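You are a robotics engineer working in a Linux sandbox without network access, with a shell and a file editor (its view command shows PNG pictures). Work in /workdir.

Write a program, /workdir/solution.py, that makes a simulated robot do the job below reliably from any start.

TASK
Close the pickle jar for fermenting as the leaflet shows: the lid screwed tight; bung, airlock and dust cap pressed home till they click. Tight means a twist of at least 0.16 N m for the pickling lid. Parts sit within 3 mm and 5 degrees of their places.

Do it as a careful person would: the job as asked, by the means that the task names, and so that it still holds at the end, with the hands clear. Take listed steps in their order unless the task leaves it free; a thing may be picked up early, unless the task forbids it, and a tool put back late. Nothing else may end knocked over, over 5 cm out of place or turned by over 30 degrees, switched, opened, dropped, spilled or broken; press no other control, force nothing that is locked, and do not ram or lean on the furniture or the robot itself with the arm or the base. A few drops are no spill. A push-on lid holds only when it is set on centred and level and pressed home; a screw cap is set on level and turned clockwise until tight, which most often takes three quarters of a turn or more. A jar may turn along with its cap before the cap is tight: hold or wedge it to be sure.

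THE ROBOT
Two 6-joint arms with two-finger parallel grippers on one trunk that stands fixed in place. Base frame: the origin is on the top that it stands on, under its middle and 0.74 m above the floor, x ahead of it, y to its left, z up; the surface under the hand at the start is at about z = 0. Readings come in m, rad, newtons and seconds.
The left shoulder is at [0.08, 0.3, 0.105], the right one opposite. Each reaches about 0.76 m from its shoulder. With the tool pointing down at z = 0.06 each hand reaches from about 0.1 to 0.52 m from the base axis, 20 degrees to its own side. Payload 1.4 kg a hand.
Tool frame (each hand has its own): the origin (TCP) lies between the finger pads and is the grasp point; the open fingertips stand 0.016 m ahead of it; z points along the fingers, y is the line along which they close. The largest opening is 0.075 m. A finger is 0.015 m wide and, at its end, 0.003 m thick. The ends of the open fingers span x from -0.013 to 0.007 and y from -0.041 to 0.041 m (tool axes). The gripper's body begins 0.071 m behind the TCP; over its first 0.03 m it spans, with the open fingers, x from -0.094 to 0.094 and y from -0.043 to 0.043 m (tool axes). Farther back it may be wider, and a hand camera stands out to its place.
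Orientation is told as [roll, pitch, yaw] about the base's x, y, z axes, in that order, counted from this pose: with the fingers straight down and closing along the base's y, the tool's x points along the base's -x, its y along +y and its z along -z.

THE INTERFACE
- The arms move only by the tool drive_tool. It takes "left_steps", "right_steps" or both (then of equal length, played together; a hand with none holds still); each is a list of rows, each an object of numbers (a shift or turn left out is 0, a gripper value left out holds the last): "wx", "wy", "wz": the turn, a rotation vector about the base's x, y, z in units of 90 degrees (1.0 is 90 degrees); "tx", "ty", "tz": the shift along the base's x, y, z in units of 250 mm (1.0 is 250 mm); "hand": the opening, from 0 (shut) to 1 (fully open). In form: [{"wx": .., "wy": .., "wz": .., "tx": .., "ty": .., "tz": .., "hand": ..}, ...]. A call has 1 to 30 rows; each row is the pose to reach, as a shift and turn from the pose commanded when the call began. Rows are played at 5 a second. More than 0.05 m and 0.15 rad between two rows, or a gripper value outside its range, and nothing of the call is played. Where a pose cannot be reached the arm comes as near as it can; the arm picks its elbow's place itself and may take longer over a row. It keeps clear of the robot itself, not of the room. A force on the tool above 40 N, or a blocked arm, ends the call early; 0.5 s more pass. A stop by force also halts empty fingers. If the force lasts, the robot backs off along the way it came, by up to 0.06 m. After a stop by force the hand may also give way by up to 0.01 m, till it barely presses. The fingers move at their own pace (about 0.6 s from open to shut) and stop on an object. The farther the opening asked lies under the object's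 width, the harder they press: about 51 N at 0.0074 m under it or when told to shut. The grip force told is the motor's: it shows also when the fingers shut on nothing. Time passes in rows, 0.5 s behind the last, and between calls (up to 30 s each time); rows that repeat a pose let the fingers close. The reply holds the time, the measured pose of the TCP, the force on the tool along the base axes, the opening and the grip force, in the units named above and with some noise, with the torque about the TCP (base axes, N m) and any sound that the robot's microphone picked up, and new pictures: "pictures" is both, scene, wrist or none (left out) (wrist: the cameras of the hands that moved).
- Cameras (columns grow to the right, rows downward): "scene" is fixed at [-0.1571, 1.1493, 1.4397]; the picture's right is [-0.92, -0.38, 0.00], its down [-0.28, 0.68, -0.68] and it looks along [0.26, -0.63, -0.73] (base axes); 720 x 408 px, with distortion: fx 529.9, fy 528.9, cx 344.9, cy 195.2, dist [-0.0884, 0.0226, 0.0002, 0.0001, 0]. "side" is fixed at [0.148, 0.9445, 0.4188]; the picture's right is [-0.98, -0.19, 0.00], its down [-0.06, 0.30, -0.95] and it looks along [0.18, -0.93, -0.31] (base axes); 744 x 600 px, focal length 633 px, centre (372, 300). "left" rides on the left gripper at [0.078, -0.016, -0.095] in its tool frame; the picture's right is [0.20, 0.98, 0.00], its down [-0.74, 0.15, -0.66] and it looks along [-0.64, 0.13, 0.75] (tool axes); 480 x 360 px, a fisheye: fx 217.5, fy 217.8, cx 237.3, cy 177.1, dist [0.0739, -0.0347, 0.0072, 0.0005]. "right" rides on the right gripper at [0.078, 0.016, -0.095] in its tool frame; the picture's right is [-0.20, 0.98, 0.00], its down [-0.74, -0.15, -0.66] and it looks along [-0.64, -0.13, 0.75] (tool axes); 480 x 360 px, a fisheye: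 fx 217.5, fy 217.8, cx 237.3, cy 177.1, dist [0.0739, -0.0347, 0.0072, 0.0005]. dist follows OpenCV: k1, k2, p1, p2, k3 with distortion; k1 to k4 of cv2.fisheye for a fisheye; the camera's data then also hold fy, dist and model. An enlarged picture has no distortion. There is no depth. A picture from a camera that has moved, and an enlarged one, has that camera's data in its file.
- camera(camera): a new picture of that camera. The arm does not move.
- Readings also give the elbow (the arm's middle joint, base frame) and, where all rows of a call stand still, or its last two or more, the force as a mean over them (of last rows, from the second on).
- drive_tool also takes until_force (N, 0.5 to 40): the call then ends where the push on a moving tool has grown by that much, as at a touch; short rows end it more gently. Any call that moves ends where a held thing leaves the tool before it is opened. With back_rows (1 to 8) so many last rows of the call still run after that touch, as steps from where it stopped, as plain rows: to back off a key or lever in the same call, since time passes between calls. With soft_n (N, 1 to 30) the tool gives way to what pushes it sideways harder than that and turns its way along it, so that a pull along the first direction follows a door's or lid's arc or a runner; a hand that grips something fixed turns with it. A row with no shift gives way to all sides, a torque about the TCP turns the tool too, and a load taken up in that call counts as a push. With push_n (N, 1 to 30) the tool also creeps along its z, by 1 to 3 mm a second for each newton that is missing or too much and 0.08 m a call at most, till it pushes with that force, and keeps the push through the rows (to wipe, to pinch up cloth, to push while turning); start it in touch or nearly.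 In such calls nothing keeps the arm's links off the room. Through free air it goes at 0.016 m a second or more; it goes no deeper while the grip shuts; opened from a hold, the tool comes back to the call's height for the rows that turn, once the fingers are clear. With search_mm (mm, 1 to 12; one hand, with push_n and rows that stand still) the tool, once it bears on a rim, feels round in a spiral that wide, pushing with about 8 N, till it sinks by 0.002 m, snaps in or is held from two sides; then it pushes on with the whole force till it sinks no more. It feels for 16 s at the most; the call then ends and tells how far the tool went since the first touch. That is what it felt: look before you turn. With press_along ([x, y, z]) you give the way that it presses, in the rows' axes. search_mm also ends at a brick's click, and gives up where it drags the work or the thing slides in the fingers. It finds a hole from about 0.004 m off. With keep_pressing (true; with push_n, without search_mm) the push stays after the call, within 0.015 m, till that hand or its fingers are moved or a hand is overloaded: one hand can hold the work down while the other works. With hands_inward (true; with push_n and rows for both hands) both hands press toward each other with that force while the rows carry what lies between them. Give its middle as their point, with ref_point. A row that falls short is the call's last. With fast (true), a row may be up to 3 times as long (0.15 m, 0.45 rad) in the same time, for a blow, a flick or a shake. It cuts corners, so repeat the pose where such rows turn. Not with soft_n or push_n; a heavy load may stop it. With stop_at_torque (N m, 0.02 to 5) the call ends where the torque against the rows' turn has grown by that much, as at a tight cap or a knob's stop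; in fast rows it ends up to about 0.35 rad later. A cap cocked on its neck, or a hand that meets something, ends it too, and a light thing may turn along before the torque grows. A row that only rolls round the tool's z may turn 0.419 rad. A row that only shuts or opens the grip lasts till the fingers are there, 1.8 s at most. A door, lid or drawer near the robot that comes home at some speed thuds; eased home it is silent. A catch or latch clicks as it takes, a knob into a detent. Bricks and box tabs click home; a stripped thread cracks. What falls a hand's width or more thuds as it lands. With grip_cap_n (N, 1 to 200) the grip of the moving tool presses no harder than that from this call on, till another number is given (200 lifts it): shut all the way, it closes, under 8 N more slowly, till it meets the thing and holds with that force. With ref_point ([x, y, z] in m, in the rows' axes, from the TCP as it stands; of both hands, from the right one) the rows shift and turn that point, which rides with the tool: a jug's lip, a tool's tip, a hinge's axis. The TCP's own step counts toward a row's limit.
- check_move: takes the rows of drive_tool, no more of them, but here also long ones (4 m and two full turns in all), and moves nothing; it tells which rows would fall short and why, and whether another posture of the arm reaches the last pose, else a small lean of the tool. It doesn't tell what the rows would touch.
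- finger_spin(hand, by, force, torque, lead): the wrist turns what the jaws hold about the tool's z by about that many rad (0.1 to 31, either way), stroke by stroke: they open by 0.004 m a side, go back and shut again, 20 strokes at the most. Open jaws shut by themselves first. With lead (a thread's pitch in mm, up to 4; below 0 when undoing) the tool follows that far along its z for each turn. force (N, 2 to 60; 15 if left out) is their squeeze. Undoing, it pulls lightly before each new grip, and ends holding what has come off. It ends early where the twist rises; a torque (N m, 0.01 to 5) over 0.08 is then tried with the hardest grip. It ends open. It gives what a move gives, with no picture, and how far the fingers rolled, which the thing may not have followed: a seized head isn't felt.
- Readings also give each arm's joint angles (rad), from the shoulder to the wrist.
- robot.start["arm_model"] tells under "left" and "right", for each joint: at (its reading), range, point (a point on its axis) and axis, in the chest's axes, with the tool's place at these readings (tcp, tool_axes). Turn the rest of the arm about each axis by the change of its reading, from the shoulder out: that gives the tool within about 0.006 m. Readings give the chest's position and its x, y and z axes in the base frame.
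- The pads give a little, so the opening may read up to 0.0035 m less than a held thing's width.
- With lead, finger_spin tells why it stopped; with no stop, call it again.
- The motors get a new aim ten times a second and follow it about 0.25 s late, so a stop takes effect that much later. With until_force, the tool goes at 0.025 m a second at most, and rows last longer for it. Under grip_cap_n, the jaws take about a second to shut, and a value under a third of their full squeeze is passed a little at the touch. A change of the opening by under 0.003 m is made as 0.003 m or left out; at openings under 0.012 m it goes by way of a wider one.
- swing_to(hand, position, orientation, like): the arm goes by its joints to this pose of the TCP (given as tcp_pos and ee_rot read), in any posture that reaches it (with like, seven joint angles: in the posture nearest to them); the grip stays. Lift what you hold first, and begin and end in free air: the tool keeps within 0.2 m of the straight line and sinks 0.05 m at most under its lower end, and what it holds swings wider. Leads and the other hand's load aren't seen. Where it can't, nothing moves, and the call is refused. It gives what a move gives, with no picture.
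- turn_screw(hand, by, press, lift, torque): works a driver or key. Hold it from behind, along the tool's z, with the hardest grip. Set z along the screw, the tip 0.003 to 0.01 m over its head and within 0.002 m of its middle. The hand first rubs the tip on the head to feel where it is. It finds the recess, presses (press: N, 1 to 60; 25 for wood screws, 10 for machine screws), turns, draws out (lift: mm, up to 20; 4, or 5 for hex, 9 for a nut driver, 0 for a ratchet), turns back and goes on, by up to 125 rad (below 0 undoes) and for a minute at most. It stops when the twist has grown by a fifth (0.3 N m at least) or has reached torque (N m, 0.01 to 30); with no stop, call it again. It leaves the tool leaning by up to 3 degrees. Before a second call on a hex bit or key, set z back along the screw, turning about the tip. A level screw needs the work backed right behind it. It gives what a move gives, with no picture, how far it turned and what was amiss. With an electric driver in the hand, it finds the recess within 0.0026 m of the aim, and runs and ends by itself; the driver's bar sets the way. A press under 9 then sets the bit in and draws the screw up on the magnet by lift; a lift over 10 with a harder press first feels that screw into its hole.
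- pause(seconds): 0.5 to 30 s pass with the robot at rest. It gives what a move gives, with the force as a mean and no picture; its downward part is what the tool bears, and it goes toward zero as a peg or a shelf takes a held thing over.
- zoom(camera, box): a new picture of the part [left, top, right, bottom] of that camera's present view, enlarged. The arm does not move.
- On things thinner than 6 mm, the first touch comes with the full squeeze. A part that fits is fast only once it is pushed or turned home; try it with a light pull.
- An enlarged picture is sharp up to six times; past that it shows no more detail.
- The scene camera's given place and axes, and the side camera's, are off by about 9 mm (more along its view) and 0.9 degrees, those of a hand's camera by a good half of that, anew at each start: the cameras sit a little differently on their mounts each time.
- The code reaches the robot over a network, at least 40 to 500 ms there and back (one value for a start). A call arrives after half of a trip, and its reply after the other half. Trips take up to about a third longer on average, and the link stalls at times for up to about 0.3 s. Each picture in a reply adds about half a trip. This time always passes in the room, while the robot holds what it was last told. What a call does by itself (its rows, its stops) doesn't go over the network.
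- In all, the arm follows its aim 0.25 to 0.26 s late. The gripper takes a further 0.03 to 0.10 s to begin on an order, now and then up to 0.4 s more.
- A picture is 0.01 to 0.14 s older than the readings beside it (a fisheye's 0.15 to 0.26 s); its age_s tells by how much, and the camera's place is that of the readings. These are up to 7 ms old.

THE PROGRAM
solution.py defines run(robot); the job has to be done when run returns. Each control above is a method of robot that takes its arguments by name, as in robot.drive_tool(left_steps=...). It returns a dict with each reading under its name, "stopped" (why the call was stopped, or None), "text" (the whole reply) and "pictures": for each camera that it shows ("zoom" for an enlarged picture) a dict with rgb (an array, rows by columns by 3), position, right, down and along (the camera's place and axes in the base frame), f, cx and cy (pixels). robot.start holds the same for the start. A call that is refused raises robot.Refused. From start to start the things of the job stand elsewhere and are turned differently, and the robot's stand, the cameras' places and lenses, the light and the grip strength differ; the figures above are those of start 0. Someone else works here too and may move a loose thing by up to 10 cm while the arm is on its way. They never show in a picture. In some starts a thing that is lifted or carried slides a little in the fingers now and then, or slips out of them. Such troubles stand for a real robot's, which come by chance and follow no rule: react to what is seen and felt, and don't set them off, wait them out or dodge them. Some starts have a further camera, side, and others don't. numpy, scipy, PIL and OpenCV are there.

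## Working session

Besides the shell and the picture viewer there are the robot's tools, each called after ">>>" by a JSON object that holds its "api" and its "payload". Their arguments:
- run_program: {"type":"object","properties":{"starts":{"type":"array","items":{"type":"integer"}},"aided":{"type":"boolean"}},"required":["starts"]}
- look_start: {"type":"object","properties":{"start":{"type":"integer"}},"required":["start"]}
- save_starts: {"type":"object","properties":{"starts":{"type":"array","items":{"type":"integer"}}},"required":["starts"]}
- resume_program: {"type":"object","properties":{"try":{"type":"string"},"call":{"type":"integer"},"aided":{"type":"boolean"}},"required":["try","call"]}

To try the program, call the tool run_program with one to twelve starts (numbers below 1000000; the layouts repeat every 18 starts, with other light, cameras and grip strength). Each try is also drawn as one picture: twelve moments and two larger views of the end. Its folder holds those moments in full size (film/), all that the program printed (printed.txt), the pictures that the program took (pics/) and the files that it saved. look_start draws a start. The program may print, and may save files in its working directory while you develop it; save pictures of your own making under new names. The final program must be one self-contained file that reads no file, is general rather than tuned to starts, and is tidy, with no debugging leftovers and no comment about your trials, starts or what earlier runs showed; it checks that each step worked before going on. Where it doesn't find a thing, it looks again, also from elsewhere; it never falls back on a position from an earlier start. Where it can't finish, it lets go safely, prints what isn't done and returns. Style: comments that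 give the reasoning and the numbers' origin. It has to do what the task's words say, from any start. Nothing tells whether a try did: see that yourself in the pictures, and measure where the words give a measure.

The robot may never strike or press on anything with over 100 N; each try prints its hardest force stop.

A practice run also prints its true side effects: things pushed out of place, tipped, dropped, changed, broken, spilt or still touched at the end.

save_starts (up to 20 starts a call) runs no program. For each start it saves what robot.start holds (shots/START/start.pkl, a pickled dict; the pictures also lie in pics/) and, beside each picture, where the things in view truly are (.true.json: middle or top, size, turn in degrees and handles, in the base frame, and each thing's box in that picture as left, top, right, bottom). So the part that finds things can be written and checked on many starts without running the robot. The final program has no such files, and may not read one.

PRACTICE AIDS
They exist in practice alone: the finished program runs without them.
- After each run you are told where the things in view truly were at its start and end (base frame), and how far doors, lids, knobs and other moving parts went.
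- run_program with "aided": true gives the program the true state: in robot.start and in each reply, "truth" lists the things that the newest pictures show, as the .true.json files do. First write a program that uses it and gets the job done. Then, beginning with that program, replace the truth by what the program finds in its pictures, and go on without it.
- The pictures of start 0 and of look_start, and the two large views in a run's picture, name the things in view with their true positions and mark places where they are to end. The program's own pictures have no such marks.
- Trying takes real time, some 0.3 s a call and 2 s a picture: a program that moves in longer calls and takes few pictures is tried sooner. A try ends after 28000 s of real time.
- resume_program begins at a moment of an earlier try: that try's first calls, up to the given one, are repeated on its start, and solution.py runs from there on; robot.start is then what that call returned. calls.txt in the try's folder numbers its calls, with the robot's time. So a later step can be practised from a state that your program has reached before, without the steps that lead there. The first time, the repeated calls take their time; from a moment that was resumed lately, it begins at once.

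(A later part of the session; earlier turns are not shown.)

```bash
cd /workdir && cat src/c_see.py src/d_fit.py
```

```text
# --------------------------------------------------------------------------------------
# Pictures
# --------------------------------------------------------------------------------------

class View:
    """One picture with its lens. Points are given in the camera's axes (right, down, along)."""

    def __init__(self, picture, table=None):
        self.rgb = picture["rgb"].astype(np.float32)
        self.size = np.array(self.rgb.shape[1::-1])
        axes = np.column_stack([picture["right"], picture["down"], picture["along"]])
        self.told = Pose(picture["position"], rot_of(rotvec_of(axes)))
        self.focal = np.array([picture["f"], picture.get("fy", picture["f"])])
        self.centre = np.array([picture["cx"], picture["cy"]]) - 0.5    # told from the pixel's corner
        self.model, self.dist = picture.get("model"), picture.get("dist")
        self.smooth = cv2.GaussianBlur(self.rgb, (0, 0), 0.7)
        self.table = table_colour(self.smooth) if table is None else table

    def _radius(self, angle):
        """Distance from the centre, in focal lengths, of a ray `angle` off the axis."""
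        if self.model == "fisheye":
            return angle * np.polyval([*self.dist[3::-1], 1], angle ** 2)
        r = np.tan(np.minimum(angle, 1.5))
        if self.model is None:
            return r
        return r * np.polyval([self.dist[1], self.dist[0], 1], np.minimum(r, 1.3) ** 2)

    def project(self, points):
        off = np.maximum(np.linalg.norm(points[..., :2], axis=-1, keepdims=True), 1e-9)
        return points[..., :2] / off * self._radius(np.arctan2(off, points[..., 2:])) * self.focal + self.centre

    def rays(self, pixels):
        flat = (np.asarray(pixels, float) - self.centre) / self.focal
        angles = np.linspace(0, 1.45, 3000)
        angle = np.interp(np.linalg.norm(flat, axis=-1, keepdims=True), self._radius(angles), angles)
        return np.concatenate([unit(flat) * np.sin(angle), np.cos(angle)], axis=-1)

    def shows(self, pixels, margin=0):
        inside = np.all((pixels >= margin) & (pixels <= self.size - 1 - margin), axis=-1)
        if self.model == "fisheye":     # its corners are black
            inside &= np.linalg.norm(pixels - self.centre, axis=-1) < 0.495 * self.size[0] - margin
        return inside


def sample(image, pixels):
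    pixels = pixels.astype(np.float32)
    return cv2.remap(image, pixels[..., 0], pixels[..., 1], cv2.INTER_LINEAR, borderMode=cv2.BORDER_REPLICATE)


def tint(rgb):
    """Log of red and of blue over green: light and shade cancel, and a colour cast only shifts it."""
    log = np.log(rgb + 6.0)     # the 6 keeps the grain in dark pixels small
    return log[..., ::2] - log[..., 1:2]


def table_colour(rgb):
    """The commonest pinkish colour. All others are judged against it, which takes out the camera's cast."""
    colours = rgb[::3, ::3].reshape(-1, 3)
    colours = colours[colours.mean(axis=1) > 60]
    tints, centre = tint(colours), np.array([0.21, -0.06])
    for width in (0.1, 0.07, 0.05, 0.04, 0.04):
        off = np.linalg.norm(tints - centre, axis=1)
        near = off <= max(width, np.percentile(off, 1))
        centre = tints[near].mean(axis=0)
    return np.percentile(colours[near], 60, axis=0)


# --------------------------------------------------------------------------------------
# Models: the edges that a thing shows to a camera
# --------------------------------------------------------------------------------------

RIM, CREASE, LINE = 0, 1, 2     # against the background; within the outline; a bright thin line


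class Edges:
    """Sample points on a model's edges, with their direction and the side that is outward."""

    def __init__(self, points, along, outward, kind, label):
        self.points, self.along, self.outward = points, along, outward
        self.kind = np.broadcast_to(kind, len(points))
        self.label = np.broadcast_to(label, len(points))

    def _fields(self):
        return self.points, self.along, self.outward, self.kind, self.label

    def __getitem__(self, which):
        return Edges(*(field[which] for field in self._fields()))

    def placed(self, pose):
        return Edges(pose.out(self.points), self.along @ pose.R.T, self.outward @ pose.R.T, self.kind, self.label)

    @staticmethod
    def line(a, b, outward, kind, label, spacing):
        count = int(np.linalg.norm(b - a) / spacing + 0.8)
        points = a + (b - a) * ((np.arange(count) + 0.5) / max(count, 1))[:, None]
        return Edges(points, np.tile(unit(b - a), (count, 1)), np.tile(outward, (count, 1)), kind, label)

    @staticmethod
    def joined(many):
        return Edges(*map(np.concatenate, zip(*(edges._fields() for edges in many))))


class Lathe:
    """A round part. Its profile (radius, height in mm) runs outward below, up outside, inward on top."""

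    def __init__(self, name, profile):
        self.name = name
        self.profile = MM * np.array(profile, float)
        self.radius, self.height = self.profile.max(axis=0)
        self.middle = UP * self.height / 2

    def outline(self, pose, count=8):
        """Points all over the part: every corner of its profile at `count` bearings."""
        turn = np.linspace(0, 2 * np.pi, count + 1)
        ring = np.c_[np.cos(turn), np.sin(turn), 0 * turn]
        return pose.out(self.profile[:, None, :1] * ring + self.profile[:, None, 1:] * UP)

    def spheres(self, pose):
        points = self.outline(pose)[[1, len(self.profile) // 2, -3]].reshape(-1, 3)
        return np.c_[points, np.full(len(points), 4 * MM)]

    def hits(self, points, directions):
        """Signed distances along rays to the surface, nan where a face is missed."""
        (r0, z0), (dr, dz) = self.profile.T, (np.roll(self.profile, -1, axis=0) - self.profile).T
        flat = np.abs(dz) < 1e-7
        slope = dr / np.where(flat, 1, dz)
        pz, vz = points[:, 2:], directions[:, 2:]
        pp, pv, vv = ((u[:, :2] * v[:, :2]).sum(axis=1, keepdims=True)
                      for u, v in ((points, points), (points, directions), (directions, directions)))
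        cone = r0 + (pz - z0) * slope
        a, b, c = vv - (vz * slope) ** 2, pv - cone * vz * slope, pp - cone ** 2
        with np.errstate(all="ignore"):
            root = np.sqrt(b * b - a * c)
            on_cone = np.stack([(-b - root) / a, (-b + root) / a])
            share = (pz + on_cone * vz - z0) / dz
            on_cone[~((share >= 0) & (share <= 1)) | flat] = np.nan
            on_flat = (z0 - pz) / vz
            share = (np.sqrt(pp + 2 * pv * on_flat + vv * on_flat ** 2) - r0) / dr
            on_flat[~((share >= 0) & (share <= 1) & flat)] = np.nan
        return np.hstack([*on_cone, on_flat])

    def hides(self, points, eye):
        return (self.hits(points, unit(eye - points)) > 0).any(axis=1)

    def edges(self, eye, spacing=None):
        spacing = spacing or max(self.radius, self.height / 2) / 14
        run = np.roll(self.profile, -1, axis=0) - self.profile
        normals = unit(run[:, ::-1] * [1, -1])
        bearing, reach = np.arctan2(eye[1], eye[0]), np.hypot(*eye[:2])

        def around(turn, rz):
            return np.c_[rz[..., 0] * np.cos(turn), rz[..., 0] * np.sin(turn), rz[..., 1] + 0 * turn]

        found = []
        for i, corner in enumerate(self.profile):
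            if corner[0] > 0:       # the circle that this corner of the profile makes
                turn = np.linspace(0, 2 * np.pi, max(12, int(2 * np.pi * corner[0] / spacing)), endpoint=False)
                points = around(turn, corner)
                before, after = (((eye - points) * around(turn, normals[k])).sum(axis=1) > 0 for k in (i - 1, i))
                circle = Edges(points, around(turn + np.pi / 2, np.array([1.0, 0])),
                               around(turn, unit(normals[i - 1] + normals[i])), CREASE, self.name)
                sharp = normals[i - 1] @ normals[i] < 0.8
                found.append(circle[(before != after) | (before & after & sharp)])
            n_r, n_z = normals[i]
            cosine = (n_r * corner[0] - n_z * (eye[2] - corner[1])) / (n_r * reach + 1e-12)
            count = int(np.linalg.norm(run[i]) / spacing + 0.3)
            if abs(cosine) < 1 and count and n_r > 0:       # the two lines where the face turns away
                rz = corner + run[i] * ((np.arange(count) + 0.5) / count)[:, None]
                for sign in (-1, 1):
                    turn = np.full(count, bearing + sign * np.arccos(cosine))
                    found.append(Edges(around(turn, rz), around(turn, unit(run[i])), around(turn, normals[i]),
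                                       CREASE, self.name))
        edges = Edges.joined(found)
        lifted = edges.points + 0.03 * MM * edges.outward       # so that a face doesn't hide its own edge
        hits = self.hits(lifted, unit(eye - lifted))
        edges.kind = np.where((hits < 0).any(axis=1), CREASE, RIM)
        return edges[~(hits > 0).any(axis=1)]


class Solid:
    """A convex thing with flat faces, given by its corners in mm."""

    def __init__(self, name, corners, spacing=2 * MM):
        self.name, self.spacing = name, spacing
        self.corners = MM * np.array(corners, float)
        self.middle = self.corners.mean(axis=0)
        hull = ConvexHull(self.corners)
        self.normals, self.levels = hull.equations[:, :3], hull.equations[:, 3]
        self.seams = [(face, other, *np.delete(hull.simplices[face], k))
                      for face, others in enumerate(hull.neighbors) for k, other in enumerate(others) if face < other]

    def hides(self, points, eye):
        outside = points @ self.normals.T + self.levels
        leaving = unit(eye - points) @ self.normals.T
        cross = -outside / np.where(leaving == 0, 1e-12, leaving)
        enters = np.where(leaving < 0, cross, 0).max(axis=1)
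        return np.maximum(enters, 0) < np.where(leaving >= 0, cross, np.inf).min(axis=1)

    def edges(self, eye):
        facing = self.normals @ eye + self.levels > 0
        return Edges.joined([Edges.line(self.corners[a], self.corners[b], unit(self.normals[f] + self.normals[g]),
                                        RIM, self.name, self.spacing)
                             for f, g, a, b in self.seams if facing[f] != facing[g]])


class Group:
    """Several models, each with its pose, that move as one and hide one another."""

    def __init__(self, members, middle):
        self.members, self.middle = members, np.array(middle, float)

    def hides(self, points, eye):
        return np.any([model.hides(pose.local(points), pose.local(eye)) for model, pose in self.members], axis=0)

    def edges(self, eye):
        found = []
        for i, (model, pose) in enumerate(self.members):
            edges = model.edges(pose.local(eye)).placed(pose)
            for other, place in self.members[:i] + self.members[i + 1:]:
                edges = edges[~other.hides(place.local(edges.points + 0.05 * MM * edges.outward), place.local(eye))]
            found.append(edges)
        return Edges.joined(found)
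# Profiles measured on enlarged pictures of the parts, in the leaflet's order.
PARTS = {name: Lathe(name, profile) for name, profile in {
    "disc": [(0, 2), (36, 2), (36, 5), (7, 5), (7, 37.8), (5.6, 40), (0, 40)],
    "weight": [(7.7, 0), (21, 0), (21, 28), (9.2, 28), (7.7, 26.4)],
    "lid": [(43.5, 0), (46.7, 0), (46.7, 16), (45.1, 18.2), (23.8, 18.2), (23.8, 41), (22.8, 42), (14.4, 42),
            (13.9, 41.5), (13.9, 14), (43.5, 14)],
    "ring": [(25.7, 0), (29, 0), (29, 12), (25.7, 12)],
    "bung": [(5.1, 0), (10.9, 0), (12.8, 5), (12.8, 14), (16.5, 14), (16.5, 25), (15.5, 26), (6.5, 26), (5.1, 24.5)],
    "airlock": [(0, 0), (3.3, 0), (4.5, 4), (4.5, 20), (18, 20), (18, 76), (15.5, 76), (15.5, 23), (0, 23)],
    "bell": [(10, 0), (12, 0), (12, 33), (11, 34), (0, 34), (0, 32), (10, 32)],
    "cap": [(18.5, 0), (22, 0), (22, 12), (21, 13), (0, 13), (0, 10), (18.5, 10)],
}.items()}


ORIGIN = Pose(np.zeros(3), np.eye(3))


def box(*spans):
    return list(itertools.product(*spans))


class Jar:
    """The glass jar in its tray. The thread, the far rim, the label and the tray are what shows of it."""

    RIM_HEIGHT, NECK = 163 * MM, 41.15 * MM
    name, middle = "jar", UP * 0.13

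    def __init__(self):
        turn = np.linspace(-80, 510, 130) * DEG
        out = np.c_[np.cos(turn), np.sin(turn), 0 * turn]
        rise = MM * (151.2 + 5.2 * turn / (2 * np.pi))
        self.thread = Edges(self.NECK * out + np.outer(rise, UP), np.cross(UP, out), out, LINE, "glass")
        self.rim = Edges(self.NECK * out + self.RIM_HEIGHT * UP, np.cross(UP, out), out, CREASE, "glass")[:79]
        self.label = Solid("label", box((-46.3, -46.29), (-25.1, 25.1), (65.7, 100.3)), 4 * MM)
        self.tray = Solid("wood", box((-58.8, 58.8), (-58.8, 58.8), (0, 39.6)), 8 * MM)
        self.body = Solid("glass", box((-47, 47), (-47, 47), (41, 165)))

    def hides(self, points, eye):
        return np.zeros(len(points), bool)

    def edges(self, eye):
        tray = self.tray.edges(eye)
        found = [self.thread, self.rim[self.rim.outward @ eye < 0], tray[~self.body.hides(tray.points, eye)]]
        return Edges.joined(found + [self.label.edges(eye)] * int(eye[0] < -0.06))


class Fingers(Group):
    """The two fingers in tool axes, each as two solids between three measured cross-sections (mm)."""

    TIP = [(7, 0, 15), (7, 2, 15), (6, 0, 16), (6, 2, 16), (-6.7, 0, 16), (-6.7, 2, 16)]
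    KINK = [(8.3, 0.7, -13.1), (8.3, 6.3, -13.1), (-30.4, 0.7, -13.1), (-30.4, 2.7, -13.1)]
    ROOT = [(11.6, 3.7, -60), (11.6, 24.1, -60), (-71.7, 3.7, -60), (-71.7, 7.4, -60)]
    SOLIDS = [(sign, Solid("finger", np.multiply(corners, [1, sign, 1]), 1.5 * MM))
              for corners, sign in itertools.product((TIP + KINK, KINK + ROOT), (1, -1))]

    def __init__(self, opening):
        super().__init__([(solid, ORIGIN.shifted([0, sign * opening / 2, 0])) for sign, solid in self.SOLIDS], [0, 0, 0])

    def hides(self, points, eye):
        # With a margin, so that a finger's own edge is never taken for one just beside it.
        return np.any([Group.hides(self, points + MM * np.array(by), eye)
                       for by in ([0.6, 0.9, 0.6], [0.6, -0.9, 0.6])], axis=0)

    def edges(self, eye):
        edges = super().edges(eye)
        return edges[(edges.points[:, 2] > -34 * MM) & (np.abs(edges.points[:, 2] - MM * self.KINK[0][2]) > 1e-6)]


# Colours as tints less the table's: a line from the lit to the shaded face, the distance from that
# line at which the likeness has fallen to a half, and the range of brightness (the table's is 1).
COLOURS = {
    "disc": ((-0.20, 0.00), (-0.12, -0.02), 0.05, (0.85, 9)),
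    "weight": ((0.16, -0.12), (0.24, -0.40), 0.08, (0.1, 0.85)),
    "lid": ((-0.80, 0.50), (-0.24, 0.28), 0.15, (0.1, 9)),
    "ring": ((0.02, -1.10), (0.02, -0.70), 0.16, (0.25, 9)),
    "bung": ((0.55, -0.10), (0.85, -0.17), 0.2, (0.1, 9)),
    "airlock": ((-0.32, 0.10), (-0.15, 0.05), 0.05, (0.55, 1.35)),
    "bell": ((0.33, -0.42), (0.46, -0.80), 0.14, (0.3, 9)),
    "cap": ((-0.80, -0.35), (-0.36, -0.28), 0.15, (0.15, 9)),
    "wood": ((0.02, -0.30), (0.10, -0.50), 0.08, (0.3, 9)),
    "pickles": ((-0.19, -0.24), (-0.30, -0.45), 0.13, (0.15, 0.75)),
    "paper": ((-0.18, -0.01), (-0.15, -0.03), 0.06, (0.6, 9)),
    "label": ((-0.16, -0.08), (-0.08, -0.16), 0.06, (0.7, 9)),
    "finger": ((-0.22, 0.04), (-0.05, 0.02), 0.25, (-9, 0.5)),
    "table": ((-0.01, 0.00), (0.02, 0.00), 0.07, (0.4, 9)),
}


def likeness(rgb, name, table):
    """From 0 to 1: how much each pixel looks like `name`, given the table's colour in this camera."""
    start, end, spread, (dark, bright) = COLOURS[name]
    run = np.subtract(end, start)
    off = tint(rgb) - tint(table) - start
    off = off - np.clip(off @ run / (run @ run), 0, 1)[..., None] * run
    level = rgb.mean(axis=-1) / table.mean()
    lit = np.clip(np.minimum(level - dark, bright - level) / 0.15 + 0.5, 0, 1)
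    return (lit / (1 + ((off ** 2).sum(axis=-1) / spread ** 2) ** 2)).astype(np.float32)


# --------------------------------------------------------------------------------------
# Fitting a model to a picture
# --------------------------------------------------------------------------------------

def drawn(view, model, pose, screens=()):
    """The model's edges that show in the picture, with their pixels and outward normals there.

    `screens` are (model, pose) of other things that may stand in front; all poses are in camera axes.
    """
    eye = np.zeros(3)
    edges = model.edges(pose.local(eye)).placed(pose)
    for thing, place in screens:
        edges = edges[~thing.hides(place.local(edges.points), place.local(eye))]
    edges = edges[view.shows(view.project(edges.points), 4) & (edges.points[:, 2] > 0.02)]
    pixels = view.project(edges.points)
    normals = unit(view.project(edges.points + 0.1 * MM * edges.along) - pixels)[:, ::-1] * [1, -1]
    outward = view.project(edges.points + 0.1 * MM * edges.outward) - pixels
    normals[(normals * outward).sum(axis=1) < 0] *= -1
    return edges, pixels, normals


def edge_offsets(view, edges, pixels, normals, reach):
    """How far out along its normal each edge lies in the picture (pixels), and how clear it is (0 to 1)."""
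    pad = 8
    steps = np.arange(-2 * np.ceil(reach) - pad, 2 * np.ceil(reach) + pad + 1) / 2      # half pixels
    line = pixels[:, None] + normals[:, None] * steps[:, None]
    across = normals[:, None, ::-1] * [1, -1]
    colour = sum(sample(view.smooth, line + shift * across) for shift in (-2, -1, 0, 1, 2)) / 5

    def shifted(values, by):
        return values[:, pad + by:values.shape[1] - pad + by]

    contrast = np.linalg.norm(shifted(colour, 2) - shifted(colour, -2), axis=2)
    thin = edges.kind == LINE
    blue = ndimage.uniform_filter1d(colour[thin, :, 2], 3, axis=1)
    contrast[thin] = np.maximum(2 * shifted(blue, 0) - shifted(blue, 8) - shifted(blue, -8), 0)
    worth = np.ones_like(contrast)
    worth[thin] = np.clip((shifted(blue, 0) - np.maximum(shifted(blue, 8), shifted(blue, -8))) / 4, 0, 1)
    for name in set(edges.label[edges.kind == RIM]):
        # An outline has the part's colour on its inner side only.
        rim = (edges.kind == RIM) & (edges.label == name)
        like = likeness(colour[rim], name, view.table)
        inner = np.maximum(shifted(like, -4), shifted(like, -8))
        worth[rim] = 0.15 + 0.85 * np.clip(inner - shifted(like, 5), 0, 1)
    offsets = steps[pad:-pad]
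    score = contrast / (contrast + 15) * worth * np.exp(-0.5 * (offsets / reach) ** 2)
    peak = (contrast[:, 1:-1] >= contrast[:, :-2]) & (contrast[:, 1:-1] > contrast[:, 2:])
    best = 1 + np.argmax(score[:, 1:-1] * peak, axis=1)
    rows = np.arange(len(pixels))
    left, top, right = (contrast[rows, best + k] for k in (-1, 0, 1))
    fine = 0.25 * np.clip((right - left) / np.maximum(2 * top - left - right, 1e-6), -1, 1)
    return offsets[best] + fine, np.clip((top - 3) / 10, 0, 1) * peak[rows, best - 1]   # grain makes up to 3


class Fit:
    """A model's pose in camera axes, the share of its edges that the picture bears out, and the doubt in its tilt."""

    def __init__(self, pose, support, count=0, wobble=1.0):
        self.pose, self.support, self.count, self.wobble = pose, support, count, wobble


def fit_edges(view, model, guess, screens=(), reach=12, shift=10 * MM, tilt=4 * DEG, spin=1e-4, start=None):
    """Gauss-Newton on the edge offsets. `shift`, `tilt` and `spin` tell how far off the guess may be."""
    pose = start or guess
    prior = np.diag(1 / np.array([shift, shift, shift, tilt, tilt, spin]) ** 2)
    for width in [*np.geomspace(max(reach, 2.5), 2.5, 7), 2.0, 2.0]:
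        edges, pixels, normals = drawn(view, model, pose, screens)
        if len(pixels) < 15:
            return Fit(guess, 0.0)
        offsets, clear = edge_offsets(view, edges, pixels, normals, width)
        if width > 5:       # in a wide search an inner edge is easily taken for its neighbour
            clear = clear * np.where(edges.kind == CREASE, 0.05, 1)
        middle = pose.out(model.middle)
        slope = np.stack([((view.project(edges.points + 1e-5 * e) - pixels) * normals).sum(axis=1) / 1e-5
                          for e in np.eye(3)], axis=1)
        jacobian = np.c_[slope, np.cross(edges.points - middle, slope) @ pose.R]
        strayed = np.r_[middle - guess.out(model.middle), rotvec_of(guess.R.T @ pose.R)]
        step, noise = np.zeros(6), max(0.4, width / 6)
        for tolerance in (width, width / 2, width / 3, width / 4, width / 4):
            weight = clear / (1 + ((offsets - jacobian @ step) / max(tolerance, 0.8)) ** 2) ** 2
            # Neighbouring samples err alike, so all together count as 30 at the most.
            weight = weight / noise ** 2 * min(1, 30 / max(weight.sum(), 1))
            information = jacobian.T @ (weight[:, None] * jacobian)
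            step = np.linalg.solve(information + prior, jacobian.T @ (weight * offsets) - prior @ strayed)
        pose = pose.turned(rot_of(pose.R @ step[3:]), middle).shifted(step[:3])
    agrees = (np.abs(offsets - jacobian @ step) < 1.0) * clear
    return Fit(pose, agrees.mean(), len(pixels), np.sqrt(np.diag(np.linalg.inv(information + prior))[3:5].sum()))


def silhouette(view, part, pose, scale):
    """The part's area in the picture, as a mask `scale` times the picture's size."""
    mask = np.zeros(np.ceil(view.size[::-1] * scale).astype(int), np.uint8)
    mesh = view.project(part.outline(pose, 24))
    mesh = np.round(np.clip((mesh + 0.5) * scale - 0.5, -4000, 4000) * 16).astype(np.int32)
    for a, b in zip(mesh, np.roll(mesh, 1, axis=0)):
        for quad in np.stack([a[:-1], a[1:], b[1:], b[:-1]], axis=1):
            cv2.fillConvexPoly(mask, quad, 1, shift=4)
    return mask


def slide(view, model, guess, screens=(), within=15 * MM, depths=(0.9, 0.95, 1.0, 1.05, 1.1)):
    """Slides the outline across the picture and in depth, to where it best parts its colour from the rest."""
    middle = guess.out(model.middle)
    centre = view.project(middle)
    per_metre = np.linalg.norm(view.project(middle + [MM, 0, 0]) - centre) / MM
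    stride = max(1.0, within * per_metre / 24)
    grid = np.arange(-24, 25) * stride
    shifts = np.stack(np.meshgrid(grid, grid), axis=-1).reshape(-1, 1, 2)
    shifts = shifts[np.linalg.norm(shifts[:, 0], axis=1) <= within * per_metre]
    maps, best = {}, (-np.inf, guess)
    for depth in depths:
        pose = guess.shifted(middle * (depth - 1))
        edges, pixels, normals = drawn(view, model, pose, screens)
        score, count = np.zeros(len(shifts)), 10
        for name in set(edges.label[edges.kind == RIM]):
            if name not in maps:
                maps[name] = cv2.GaussianBlur(likeness(view.smooth, name, view.table), (0, 0), 0.7 * stride)
            rim = (edges.kind == RIM) & (edges.label == name)
            at, gap = pixels[rim] + shifts, 1.5 * stride * normals[rim]
            score += (sample(maps[name], at - gap) - sample(maps[name], at + gap)).sum(axis=1)
            count += rim.sum()
        if score.max() / count > best[0]:
            there = view.rays(centre + shifts[np.argmax(score), 0]) * np.linalg.norm(middle) * depth
            best = (score.max() / count, guess.shifted(there - middle))
    return best


def find(view, model, guess, screens=(), within=15 * MM, tilt=5 * DEG, spin=1e-4):
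    """The best of several fits: from the guess, and from where the outline slides to when tilted."""
    middle = guess.out(model.middle)
    starts = [guess]
    level = unit(np.cross(guess.axis, middle))
    for lean in (0, -0.8 * tilt, 0.8 * tilt):
        leaning = guess.turned(rot_of(level * lean), middle)
        spread = min(within / np.linalg.norm(middle), 0.16)
        starts.append(slide(view, model, leaning, screens, within, 1 + spread * np.linspace(-1, 1, 7))[1])
    fits = [fit_edges(view, model, guess, screens, 10, within, tilt, spin, start) for start in starts]
    return max(fits, key=lambda fit: fit.support * fit.count / (fit.count + 30))
```

```bash
cd /workdir && cat src/e_arm.py src/f_spot.py
```

```text
# --------------------------------------------------------------------------------------
# One arm with its gripper and camera
# --------------------------------------------------------------------------------------

class Failed(Exception):
    """A step didn't work; the message says how."""


class Dropped(Failed):
    """The part has left the fingers."""


WIDEST = 0.076      # the opening that "hand": 1 stands for
PINCH = MM * np.array([1, 0, 11])       # the middle of the fingertips, in tool axes
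# How far each joint's aim has to lie ahead for one N m (rad), measured by pressing on the closed jar.
GIVE = np.array([0.008, 0.0035, 0.006, 0.075, 0.075, 0.075])


class Arm:
    def __init__(self, robot, side):
        self.robot, self.side = robot, side
        self.kinematics = Kinematics(robot.start["arm_model"][side], robot.start["chest position"])
        self.heard = ""
        self.take(robot.start)
        self.aim = self.read                # the commanded pose, from which rows count
        self.offsets = np.zeros(6)          # true less read joint angles, as far as they are known
        self.doubt = np.diag((DEG * np.array([0.1, 1.0, 1.0, 2.5, 1.0, 3.0])) ** 2)     # their covariance
        self.levelled_at = self.q
        self.lens = View(robot.start["pictures"][side])
        self.told_mount = self.mount = self.read.inverse() @ self.lens.told
        self.part = self.held = None        # what the fingers hold, and its pose in tool axes
        self.other = None
        # At rest the hand is out to its own side, above the tallest part.
        self.rest = self.stretched(np.sign(self.kinematics.base[1]) * 35 * DEG, 0.25, 0.19, 15 * DEG)

    def stretched(self, bearing, reach, height, lean):
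        foot = self.kinematics.base * [1, 1, 0]
        return Pose(foot + reach * rot_z(bearing)[:, 0] + height * UP, tool_axes(bearing, lean))

    def take(self, reply):
        def get(name):
            return np.array(reply[f"{self.side}_{name}"], float)

        self.read = Pose(get("tcp_pos"), Rotation.from_euler("xyz", get("ee_rot")).as_matrix() @ TOOL_DOWN)
        self.force = get("mean force" if f"{self.side}_mean force" in reply else "force")
        self.moment, self.opening = get("moment"), float(get("opening"))

    @property
    def q(self):
        return self.kinematics.joints(self.read) + self.offsets

    @property
    def tool(self):
        """Where the tool truly is."""
        return self.kinematics.tool(self.q)

    @property
    def camera(self):
        return self.tool @ self.mount

    def bearing(self, point):
        return np.arctan2(*(point - self.kinematics.base)[1::-1])

    def reading_for(self, tool):
        return self.kinematics.tool(self.kinematics.joints(tool) - self.offsets)

    def spare(self, q):
        return self.kinematics.spare(q - self.offsets)

    def level(self, fit, height):
        """A Kalman step on the offsets, from the fit of a thing that is upright at a known height."""
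        q, standing = self.q, self.mount @ fit.pose

        def errors(change):
            pose = self.kinematics.tool(q + change) @ standing
            return np.r_[pose.axis[:2], pose.p[2] - height]

        # Sag and play change with the posture: by about half a degree from the table to the jar.
        self.doubt += np.diag([0, 0.1, 0.1, 1, 1, 1]) * DEG ** 2 * (0.01 + 0.3 * np.abs(q - self.levelled_at).max())
        slope = np.column_stack([(errors(1e-4 * e) - errors(0)) / 1e-4 for e in np.eye(6)])
        tilt = np.hypot(0.25 * DEG, 1.5 * fit.wobble)
        noise = np.diag([tilt, tilt, 2 * MM + 0.007 * np.linalg.norm(fit.pose.p)]) ** 2
        gain = self.doubt @ slope.T @ np.linalg.inv(slope @ self.doubt @ slope.T + noise)
        self.offsets, self.doubt = self.offsets - gain @ errors(0), self.doubt - gain @ slope @ self.doubt
        self.levelled_at = q

    # Looking

    def picture(self, reply, key):
        view = View(reply["pictures"][key], self.lens.table)
        self.read = view.told @ self.told_mount.inverse()       # the arm may have settled since its last reply
        return view

    def glance(self):
        return self.picture(self.robot.camera(camera=self.side), self.side)

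    def look(self, points, margin):
        """An enlarged picture that takes in `points` (tool axes) and `margin` metres around them."""
        points = self.mount.local(points)
        pixels = self.lens.project(points)
        low, high = np.clip([pixels.min(axis=0), pixels.max(axis=0)], 0, self.lens.size)
        half = (high - low).max() / 2 + margin * self.lens.focal[0] / np.linalg.norm(points, axis=1).mean()
        half = np.clip(half, 40, 150)       # from sixfold to the widest that a flat picture shows well
        centre = np.clip((low + high) / 2, half, self.lens.size - half)
        return self.picture(self.robot.zoom(camera=self.side, box=np.r_[centre - half, centre + half].tolist()), "zoom")

    def screens(self):
        """What the hand puts in front of its own camera."""
        tool = self.mount.inverse()
        return [(Fingers(self.opening), tool)] + ([(self.part, tool @ self.held)] if self.part else [])

    def calibrate(self):
        """Finds where the camera truly sits, from how it sees the open fingers."""
        fingers, guess = Fingers(self.opening), self.told_mount.inverse()
        view = self.look(MM * np.array(box([7], (-45, 45), (-25, 16))), 12 * MM)
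        start = slide(view, fingers, guess, within=18 * MM, depths=np.linspace(0.87, 1.13, 11))[1]
        fit = fit_edges(view, fingers, guess, shift=6 * MM, tilt=0.6 * DEG, spin=0.6 * DEG, start=start)
        self.mount = fit.pose.inverse()
        note('mount', self.side, fit.support, (self.mount.p - self.told_mount.p) / MM); show(view, [(fingers, fit.pose, ())], 'mount')  #D
        return fit.support > 0.6

    # Moving

    def drive(self, poses, opening=None, **options):
        """Plays poses (as they are to be read) as rows. Returns why the robot stopped early, or None."""
        for first in range(0, len(poses), 30):
            rows = []
            for pose in poses[first:first + 30]:
                step = np.r_[(pose.p - self.aim.p) / 0.25, rotvec_of(pose.R @ self.aim.R.T) / (np.pi / 2)]
                rows.append(dict(zip(("tx", "ty", "tz", "wx", "wy", "wz"), step.tolist())))
                if opening is not None:
                    rows[-1]["hand"] = float(np.clip(opening / WIDEST, 0, 1))
            reply = self.robot.drive_tool(**{f"{self.side}_steps": rows}, **options)
            self.take(reply)
            self.heard += reply.get("heard") or ""
            stopped = reply["stopped"] or next((key for key in reply if "out of reach" in key), None)
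            self.aim = self.read if stopped else pose
            note('      lag', (self.aim.p - self.read.p) @ rot_z(self.bearing(self.read.p)) / MM, rotvec_of(self.aim.R @ self.read.R.T) @ rot_z(self.bearing(self.read.p)) / DEG)  #D
            if stopped:
                return stopped
        return None

    def line(self, goal, step=20 * MM, settle=1, **options):
        """A straight move to a commanded pose, `step` a row, and `settle` rows to come to rest."""
        shift, turn = goal.p - self.aim.p, rotvec_of(goal.R @ self.aim.R.T)
        count = int(max(np.linalg.norm(shift) / step, np.linalg.norm(turn) / 0.08)) + 1
        shares = np.r_[np.arange(1, count + 1) / count, np.ones(settle)]
        return self.drive([Pose(self.aim.p + shift * k, rot_of(turn * k) @ self.aim.R) for k in shares], **options)

    def reach(self, tool, within=np.inf, **options):
        """Brings the tool to a pose. If the soft joints leave it short by over `within`, it aims beyond."""
        goal = self.reading_for(tool)
        stopped = self.line(goal, **options)
        for _ in range(3):
            short = goal.p - self.read.p
            if stopped or not within < np.linalg.norm(short) < 15 * MM:
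                break
            stopped = self.line(self.aim.shifted(0.7 * short))
        return stopped

    def rise(self, by):
        return self.reach(self.tool.shifted(by * UP), step=10 * MM)

    def grip(self, opening, force=200):
        self.drive([self.aim] * 3, opening, grip_cap_n=force)

    def push(self, force, unloaded):
        """Moves the aim so that the fingertips come near to exerting `force`; `unloaded` is the reading in free air.

        The wrist is ten times softer than the arm, so an aim that only goes down pushes along the
        hand, sideways by half as much again. Hence each joint gets the lead that its own torque needs.
        """
        q = self.kinematics.joints(self.aim)
        torque = self.kinematics.jacobian(self.q, PINCH).T @ (force + self.force - unloaded)
        return self.line(self.kinematics.tool(q + 0.8 * GIVE * torque), step=4 * MM, settle=4)

    # Keeping clear

    def spheres(self, q, opening=None):
        """The hand with its wrist, the forearm, and the upper arm with the base."""
        shoulder, elbow, wrist, tool = self.kinematics.links(q)
        hand = hand_spheres(self.side, self.opening if opening is None else opening)
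        if self.part and opening is None:
            hand = np.vstack([hand, self.part.spheres(self.held)])
        motors = np.c_[wrist.out([[0.07, 0, -0.07], [0, 0, -0.01]]), [0.048, 0.048]]
        base = self.kinematics.base
        return (np.vstack([np.c_[tool.out(hand[:, :3]), hand[:, 3]], motors]), sphere_chain(elbow, wrist.p, 0.048, 6),
                np.vstack([sphere_chain(shoulder, elbow, 0.045, 6), sphere_chain(base * [1, 1, 0], base, 0.05, 3)]))

    def clearance(self, obstacles, opening=None):
        """A function of the joint angles: the least gap to the obstacles, the table and the robot itself.

        With `opening` it is for a grasp to come: the other arm rests, and the fingers may come down to the table.
        """
        other = self.other
        robot = np.vstack([MAST_SPHERES, *other.spheres(other.kinematics.joints(other.rest) if opening else other.q)])
        first = 2 * len(FINGER_SPHERES) if opening else 0

        def gap(q):
            hand, fore, upper = self.spheres(q, opening)
            moving = np.vstack([hand, fore, upper[2:6]])
            # The table's height and the arm's own links are known better than the rest, hence some grace.
            return min((hand[first:, 2] - hand[first:, 3]).min() + 0.005, sphere_gaps(hand, upper).min() + 0.015,
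                       sphere_gaps(moving, robot).min(),
                       *((thing.distance(moving[:, :3]) - moving[:, 3]).min() for thing in obstacles))

        return gap

    def between(self, a, b):
        """Joint angles from a to b, close enough together to be rows: 0.04 m and 0.13 rad."""
        count = 1
        while True:
            qs = np.linspace(a, b, count + 1)
            tools = [self.kinematics.tool(q) for q in qs]
            worst = max(max(np.linalg.norm(u.p - v.p) / 0.04, np.linalg.norm(rotvec_of(u.R @ v.R.T)) / 0.13)
                        for u, v in zip(tools, tools[1:]))
            if worst <= 1:
                return list(qs[1:])
            count = int(np.ceil(count * worst))

    def travel(self, tool, obstacles, opening=None):
        """Goes to a far pose by the joints, over random way points if the direct way isn't clear."""
        start, end, gap = self.q, self.kinematics.joints(tool), self.clearance(obstacles)
        ends = [(q, gap(q) - 2 * MM) for q in (start, end)]

        def clear(q, margin):       # the margin may shrink towards the ends to what they have themselves
            return gap(q) > min(margin, *(least + 0.03 * np.abs(q - at).max() for at, least in ends))

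        random = np.random.default_rng(0)
        raised = np.array([0, -0.25, -0.1, -0.3, 0, 0])
        for attempt in range(600):
            shares = np.linspace(0, 1, 2 + min(attempt, 1 + attempt % 2))[1:-1, None]
            via = start + (end - start) * shares + min(attempt / 60, 1.5) * (
                raised + 0.3 * random.normal(size=(len(shares), 6)))
            stops = [start, *np.clip(via, *(self.kinematics.limits + [0.12, -0.12]).T), end]
            if any(self.spare(q) < 0 for q in stops[1:-1]):
                continue
            path = [q for a, b in zip(stops, stops[1:]) for q in np.linspace(a, b, 3 + int(np.abs(b - a).max() / 0.05))]
            if all(clear(q, 0.04 - attempt * 3e-5) for q in random.permutation(path)):
                note('travel', attempt, [round(e[1], 3) for e in ends])  #D
                poses = [self.kinematics.tool(q - self.offsets)
                         for a, b in zip(stops, stops[1:]) for q in self.between(a, b)]
                return self.drive(poses + poses[-1:] * 2, opening)
        raise Failed(f"the {self.side} arm finds no clear way")
# --------------------------------------------------------------------------------------
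# Spotting things in a wide picture
# --------------------------------------------------------------------------------------

# Round stand-ins for the square things, good enough to tell their blobs by.
SHAPES = {**PARTS,
          "jar": Lathe("pickles", [(0, 40), (50, 40), (50, 125), (0, 125)]),
          "block": Lathe("wood", [(0, 0), (47, 0), (47, 28), (0, 28)])}


def hull_of(pixels):
    hull = cv2.convexHull(pixels.reshape(-1, 2).astype(np.float32))
    moments = cv2.moments(hull)
    return hull, moments["m00"], np.array([moments["m10"], moments["m01"]]) / max(moments["m00"], 1e-9)


def blobs(view, colour):
    """The patches of a colour, each as its hull, that hull's area and its centre."""
    mask = (likeness(view.smooth, colour, view.table) > 0.5).astype(np.uint8)
    mask = cv2.morphologyEx(mask, cv2.MORPH_CLOSE, np.ones((3, 3)))
    if colour != "ring":        # the blurred edges of other things make thin lines of almost any colour
        mask = cv2.morphologyEx(mask, cv2.MORPH_OPEN, np.ones((3, 3)))
    contours = cv2.findContours(mask, cv2.RETR_EXTERNAL, cv2.CHAIN_APPROX_NONE)[0]
    hulls = [hull_of(contour + 0.5 * np.array([[1, 0], [-1, 0], [0, 1], [0, -1]])) for contour in contours]
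    return [hull for hull in hulls if hull[1] > 40]


def spot(view, camera, name):
    """Blobs that have a thing's colour, and its outline if it stood on the table: (score, pose), best first."""
    shape, found = SHAPES[name], []

    def looks_like(colour, pixels):
        return likeness(sample(view.smooth, pixels.reshape(-1, 1, 2)), colour, view.table).mean()

    for blob, area, centre in blobs(view, shape.name):
        pixel = centre
        for _ in range(2):
            ray = camera.R @ view.rays(pixel)
            foot = camera.p + ray * (camera.p[2] - shape.middle[2]) / max(-ray[2], 0.05) - shape.middle
            outline, expected, middle = hull_of(view.project(camera.local(shape.outline(ORIGIN.shifted(foot), 16))))
            pixel = pixel + centre - middle
        if np.linalg.norm(foot - camera.p) > 0.75:
            continue
        common = cv2.intersectConvexConvex(blob, outline + np.float32(centre - middle))[0]
        if name == "jar":       # only the pickle jar has a tray's wall in front of it
            wall = [foot + 0.06 * rot_z(turn) @ unit(-ray * [1, 1, 0]) + 0.025 * UP for turn in np.linspace(-1, 1, 9)]
            setting = looks_like("wood", view.project(camera.local(wall)))
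        else:                   # the leaflet's drawings have the right colours too, but paper around them
            setting = looks_like("table", blob + 5 * unit(blob - centre))
        score = common / (area + expected - common) * min(1, 0.3 + 1.4 * setting)
        found.append((score * (1 if view.shows(blob, 1).all() else 0.75), ORIGIN.shifted(foot)))
    return sorted(found, key=lambda blob: -blob[0])


def spot_leaflet(looks):
    """Lays pictures, each with its camera's pose, flat on the table, and finds where the paper begins."""
    x, y = np.meshgrid(np.arange(0.2, 0.95, 0.005), np.arange(-1, 1, 0.005), indexing="ij")
    cells, total, weights = np.dstack([x, y, 0 * x]), 0, 1.0
    for view, camera in looks:
        points = camera.local(cells)
        pixels = view.project(points)
        paper, table, finger = (likeness(sample(view.smooth, pixels), name, view.table)
                                for name in ("paper", "table", "finger"))
        weight = view.shows(pixels) * (finger < 0.3) / (points ** 2).sum(axis=2) ** 2       # near views count most
        total, weights = total + weight * (paper - table), weights + weight
    patch = 0.005 * np.dstack([*np.mgrid[-55:56, -55:56], np.zeros((111, 111))])
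    best = (0.3, None)
    for heading in np.arange(-40, 41, 2) * DEG:
        back, along, _ = np.moveaxis(patch @ rot_z(heading), 2, 0)
        strip = (np.abs(back) < 0.025) & (np.abs(along) < Leaflet.HALF_WIDTH + 0.05)
        template = strip * np.where((back > 0) & (np.abs(along) < Leaflet.HALF_WIDTH), 1.5, -1.0)
        match = cv2.filter2D(total / weights, -1, template / np.abs(template).sum())
        if match.max() > best[0]:
            best = (match.max(), Leaflet(cells.reshape(-1, 3)[match.argmax(), :2], heading))
    note('leaflet', best[0], best[1] and best[1].frame.p)  #D
    return best[1]
```

```bash
cd /workdir && cat src/g_table.py src/h_plan.py
```

```text
# --------------------------------------------------------------------------------------
# What is known of the table, and looking for what isn't
# --------------------------------------------------------------------------------------

JAR = Jar()
SEEN = 0.55     # least support of a fit that is taken as true: right ones have 0.65 to 0.95, wrong ones 0.4


def stood_up(pose, about):
    return pose.turned(rot_between(pose.axis, UP), pose.out(about))


def apart(a, b):
    return np.linalg.norm((a.p - b.p)[:2])


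class Table:
    def __init__(self, arms):
        self.arms = arms
        self.places = {}        # the jar, the block and the loose parts: pose of the foot
        self.fitted = {}        # the parts that are in place: pose of the foot in the jar's axes
        self.leaflet = None
        self.looks = []         # the wide pictures so far, each with its arm and read joint angles

    def obstacles(self, but=()):
        posts = [Post(place.p, SHAPES[name].radius + 0.009 * (name == "block"), SHAPES[name].height)
                 for name, place in self.places.items() if name not in ("jar", *but)]
        if "jar" not in self.places:        # it may be anywhere in front of the robot
            posts.append(Post([0.55, 0], 0, Jar.RIM_HEIGHT, (0.3, 1.0)))
        elif "jar" not in but:              # neck, body, tray, the tray's tabs, and what is on the jar
            at = self.places["jar"].p
            posts += [Post(at, 0.042, Jar.RIM_HEIGHT), Post(at, 0.015, 0.135, (0.031, 0.031)),
                      Post(at, 0, 0.04, (0.059, 0.059)), Post(at, 0, 0.012, (0.013, 0.082))]
            posts += [Post(at, PARTS[name].radius, pose.p[2] + PARTS[name].height) for name, pose in self.fitted.items()]
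        return posts + [self.leaflet] * bool(self.leaflet)

    def measure(self, arm, name, guess, within, tilt):
        """A close look at a thing that stands on the table. Notes its place and tells whether it was there."""
        model, shape = PARTS.get(name, JAR), SHAPES[name]
        outline = shape.outline(arm.tool.inverse() @ guess).reshape(-1, 3)
        view = arm.look(outline, within + (0.02 if name == "jar" else 0.005))
        screens = arm.screens()
        fit = find(view, model, arm.camera.inverse() @ guess, screens, within, tilt, 5 * DEG if name == "jar" else 1e-4)
        seen = arm.camera @ fit.pose
        there = fit.support > SEEN and angle_between(seen.axis, UP) < 2 * tilt + 3 * DEG
        if there:
            arm.level(fit, 0.0)
            self.places[name] = stood_up(arm.camera @ fit.pose, model.middle)
        note('measure', name, 'sup', fit.support, fit.count, 'wob', fit.wobble / DEG, 'moved', (seen.p - guess.p) / MM, 'axis', seen.axis[:2] / DEG, 'err', err(name, arm.camera @ fit.pose), 'off', arm.offsets / DEG, '' if there else 'NOT THERE'); show(view, [(model, fit.pose, screens)], name, arm=arm)  #D
        return there

    def take_in(self, arm, view, wanted=()):
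        """Learns from a wide picture where the wanted things are, and whether others have been moved."""
        self.looks.append((view, arm, arm.q - arm.offsets))
        for name in ("jar", *PARTS, "block"):
            if name not in (*wanted, *self.places, "block"):
                continue
            for score, place in spot(view, arm.camera, name)[:2]:
                distance = np.linalg.norm(place.p - arm.camera.p)
                if name in wanted and name not in self.places:
                    if score > 0.45 and distance < 0.62 and self.measure(arm, name, place, 0.1 * distance, 5 * DEG):
                        break
                elif name != "jar" and score > (0.72 if name == "block" else 0.8) and distance < 0.42:
                    note('update', name, score, distance, 'was', name in self.places and err(name, self.places[name]), 'now', err(name, place))  #D
                    self.places[name] = place
                    break

    def find_leaflet(self):
        self.leaflet = spot_leaflet([(view, arm.kinematics.tool(q + arm.offsets) @ arm.mount)
                                     for view, arm, q in self.looks]) or self.leaflet

    def lookouts(self):
        """Hand poses above the jar's height. With the wrist rolled, the camera sees the arm's own foot."""
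        for arm, bearing, (reach, roll) in itertools.product(
                self.arms, np.arange(-90, 91, 15) * DEG, [(0.2, 0), (0.3, 0), (0.26, -50), (0.26, 50), (0.26, -100), (0.26, 100)]):
            q = arm.kinematics.joints(arm.stretched(bearing, reach, 0.225, 22 * DEG))
            yield arm, q + [0, 0, 0, 0, 0, roll * DEG]

    def in_sight(self, arm, q, cells):
        """How well the arm's camera would see each of these points of the table, from 0 to 1."""
        camera = arm.kinematics.tool(q) @ arm.mount
        distance = np.linalg.norm(cells - camera.p, axis=1)
        quality = arm.lens.shows(arm.lens.project(camera.local(cells)), 35) * np.clip((0.62 - distance) / 0.2, 0, 1)
        spheres = np.vstack([*arm.spheres(q), *arm.other.spheres(arm.other.q), MAST_SPHERES]) - [*camera.p, 0]
        away = np.linalg.norm(spheres[:, :3], axis=1)
        along = unit(cells - camera.p) @ spheres[:, :3].T
        behind = (along > 0.05) & (along < distance[:, None]) & (away ** 2 - along ** 2 < (spheres[:, 3] + 0.08 * away) ** 2)
        quality *= ~behind.any(axis=1)
        if "jar" in self.places:
            jar = Post(self.places["jar"].p, 0.07, Jar.RIM_HEIGHT)
            for share in np.linspace(0, 0.6, 7):
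                quality *= jar.distance(cells + share * (camera.p - cells)) > 0
        return quality

    def search(self, wanted, near=None):
        """Looks from one place after another, always at the most of what is unseen, till all are found."""
        x, y = np.mgrid[0:0.68:0.035, -0.75:0.75:0.035]
        cells = np.c_[x.ravel(), y.ravel(), 0 * x.ravel()]
        unseen = np.ones(len(cells)) if near is None else 0.02 + np.exp(-((cells - near) ** 2).sum(axis=1) / 0.15 ** 2)
        unseen *= np.exp(-((cells[:, 0] - 0.35) / 0.35) ** 2 - (cells[:, 1] / 0.55) ** 2)        # likelier in front
        if self.leaflet:
            unseen *= self.leaflet.distance(cells) > 0
        lookouts = list(self.lookouts())
        for _ in range(20):
            if all(name in self.places for name in wanted):
                return
            gaps = {arm: arm.clearance(self.obstacles()) for arm in self.arms}
            sights = [self.in_sight(arm, q, cells) * (gaps[arm](q) > 0.035) for arm, q in lookouts]
            best = np.argmax(sights @ unseen)
            arm, q = lookouts.pop(best)
            unseen *= 1 - 0.85 * sights[best]
            arm.travel(arm.kinematics.tool(q), self.obstacles(), WIDEST)
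            self.take_in(arm, arm.glance(), wanted)
        missing = [name for name in wanted if name not in self.places]
        if missing:
            raise Failed(f"the {' and the '.join(missing)} can't be found")
# --------------------------------------------------------------------------------------
# Which hand takes a part, and how
# --------------------------------------------------------------------------------------

class Handling:
    """How a part is taken and where it goes. Lengths are given in mm, angles in degrees.

    pinch, width: how far above its foot the fingertips take it, and its width there
    entry, rest, seat: the height of its foot where it can first touch what it goes on, where it
        is let go or the pressing begins, and when it is home
    leans: the least, best and most that the hand may lean; the wrist can't point straight down
        at the jar's height, and with too much lean the fingers don't pass the jar's mouth
    squeeze: the grip in N; it is light for the thin parts that need no pressing
    """

    def __init__(self, pinch, width, entry, rest, seat, leans, squeeze=200):
        self.pinch, self.width, self.entry, self.rest, self.seat = MM * np.array([pinch, width, entry, rest, seat])
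        self.leans, self.squeeze = leans, squeeze
        self.opening = min(self.width + 24 * MM, WIDEST)
        self.arrival = self.entry + 20 * MM         # more than the jar's height can be misjudged


HANDLING = {
    "disc": Handling(27, 14, 163, 120, 120, (12, 24, 44)),
    "weight": Handling(20, 42, 163, 125, 125, (12, 22, 32)),
    "lid": Handling(31, 48, 164, 155, 149, (28, 34, 44)),
    "ring": Handling(9.5, 58, 191, 167.2, 167.2, (16, 28, 44), 25),
    "bung": Handling(23, 33, 191, 179, 177, (16, 26, 44)),
    "airlock": Handling(62, 36, 203, 187, 183, (20, 30, 52)),
    "bell": Handling(30, 24, 259, 240, 207, (24, 34, 48), 25),      # the fingers don't fit into the cup
    "cap": Handling(9.5, 44, 259, 252, 249, (24, 32, 48)),
}


def pinching(point, axes):
    return Pose(point - axes @ PINCH, axes)


class Planner:
    """Scores ways to take one part. From 1 up a way is comfortable, under 0 impossible.

    All parts are round, so the hand may come from any side; only its lean has to stay the same
    from the table to the jar. Where no arm can do both, the part is first set down nearer.
    """

    TWISTS = sorted(range(-130, 131, 10), key=abs)

    def __init__(self, table, name):
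        self.table, self.name, self.how = table, name, HANDLING[name]
        self.others = table.obstacles(but=[name])
        self.on_table = {arm: arm.clearance(self.others, self.how.opening) for arm in table.arms}
        self.at_jar = {arm: arm.clearance(table.obstacles(but=["jar"]), self.how.opening) for arm in table.arms}

    @staticmethod
    def ease(arm, gap, tools):
        """Counted in 0.12 rad to the joints' limits and 20 mm of room."""
        qs = [arm.kinematics.joints(tool) for tool in tools]
        joints = min(1.4, *(arm.spare(q) / 0.12 for q in qs))
        return joints - 1 if joints < 0 else min(joints, *(gap(q) / 0.02 for q in qs))

    def ease_on_table(self, arm, foot, axes):
        heights = np.linspace(self.how.pinch, PARTS[self.name].height + 0.06, 3)
        return self.ease(arm, self.on_table[arm], [pinching(foot + z * UP, axes) for z in heights])

    def stance(self, arm, lean, foot):
        """The score and tool axes of the best side to come from; straight from the shoulder is preferred."""
        best = (-np.inf, None)
        for twist in self.TWISTS:
            if best[0] < 1.4 - 0.002 * abs(twist):
                axes = tool_axes(arm.bearing(foot) + twist * DEG, lean * DEG)
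                best = max(best, (self.ease_on_table(arm, foot, axes) * (1 - abs(twist) / 700), axes), key=lambda b: b[0])
        return best

    def ease_at_jar(self, arm, lean):
        jar, how = self.table.places["jar"].p, self.how
        stops = [(how.arrival, 0), (how.rest, 0)] + [(how.seat, -STROKE), (how.rest, STROKE)] * (self.name == "lid")
        return self.ease(arm, self.at_jar[arm], [
            pinching(jar + (z + how.pinch) * UP, tool_axes(arm.bearing(jar) + twist, lean * DEG)) for z, twist in stops])

    def choose(self):
        """The arm and its tool axes at the part, and the point on the table to carry it to (None for the jar)."""
        least, best, most = self.how.leans
        foot = self.table.places[self.name].p
        takes = {way: self.stance(*way, foot) for way in itertools.product(self.table.arms, range(-8, 61, 4))}
        fits = {way: self.ease_at_jar(*way) for way in takes if least <= way[1] <= most}

        def liking(way):
            return 1 - 0.012 * abs(way[1] - best)

        direct = max(fits, key=lambda way: min(fits[way], takes[way][0]) * liking(way))
        choice = (min(fits[direct], takes[direct][0]), direct, None)
        # Setting a part down costs little, but the airlock would have to balance on its stem again.
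        worth = 0.05 if self.name == "airlock" else 0.4
        second = max(fits, key=lambda way: fits[way] * liking(way))
        firsts = sorted(takes, key=lambda way: -takes[way][0] * liking(way))[:4]
        # Between the shoulders there is sure to be table.
        points = np.array(box(np.arange(0.15, 0.5, 0.04), np.arange(-0.3, 0.31, 0.04), [0.0]))
        room = np.min([thing.distance(points + 0.005 * UP) for thing in self.others], axis=0) - PARTS[self.name].radius
        for index, first in itertools.product(np.argsort(-room), firsts):
            score = worth * min(takes[first][0], fits[second], room[index] / 0.04)
            for way in (second, first):
                if score > max(choice[0], 0) + 0.02 * worth:
                    score = min(score, worth * self.stance(*way, points[index])[0])
            if score > max(choice[0], 0) + 0.02 * worth:
                choice = (score, first, points[index])
        score, way, point = choice
        note('PLAN', self.name, score, way[0].side, way[1], 'twist', (np.arctan2(-takes[way][1][0, 1], takes[way][1][1, 1]) - way[0].bearing(foot)) / DEG, 'direct', min(fits[direct], takes[direct][0]), 'via', point if point is None else point / MM)  #D
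        if score < -0.1:        # the spheres are about 2 mm fatter than the hand
            raise Failed(f"no hand can get at the {self.name}")
        return way[0], takes[way][1], point
```

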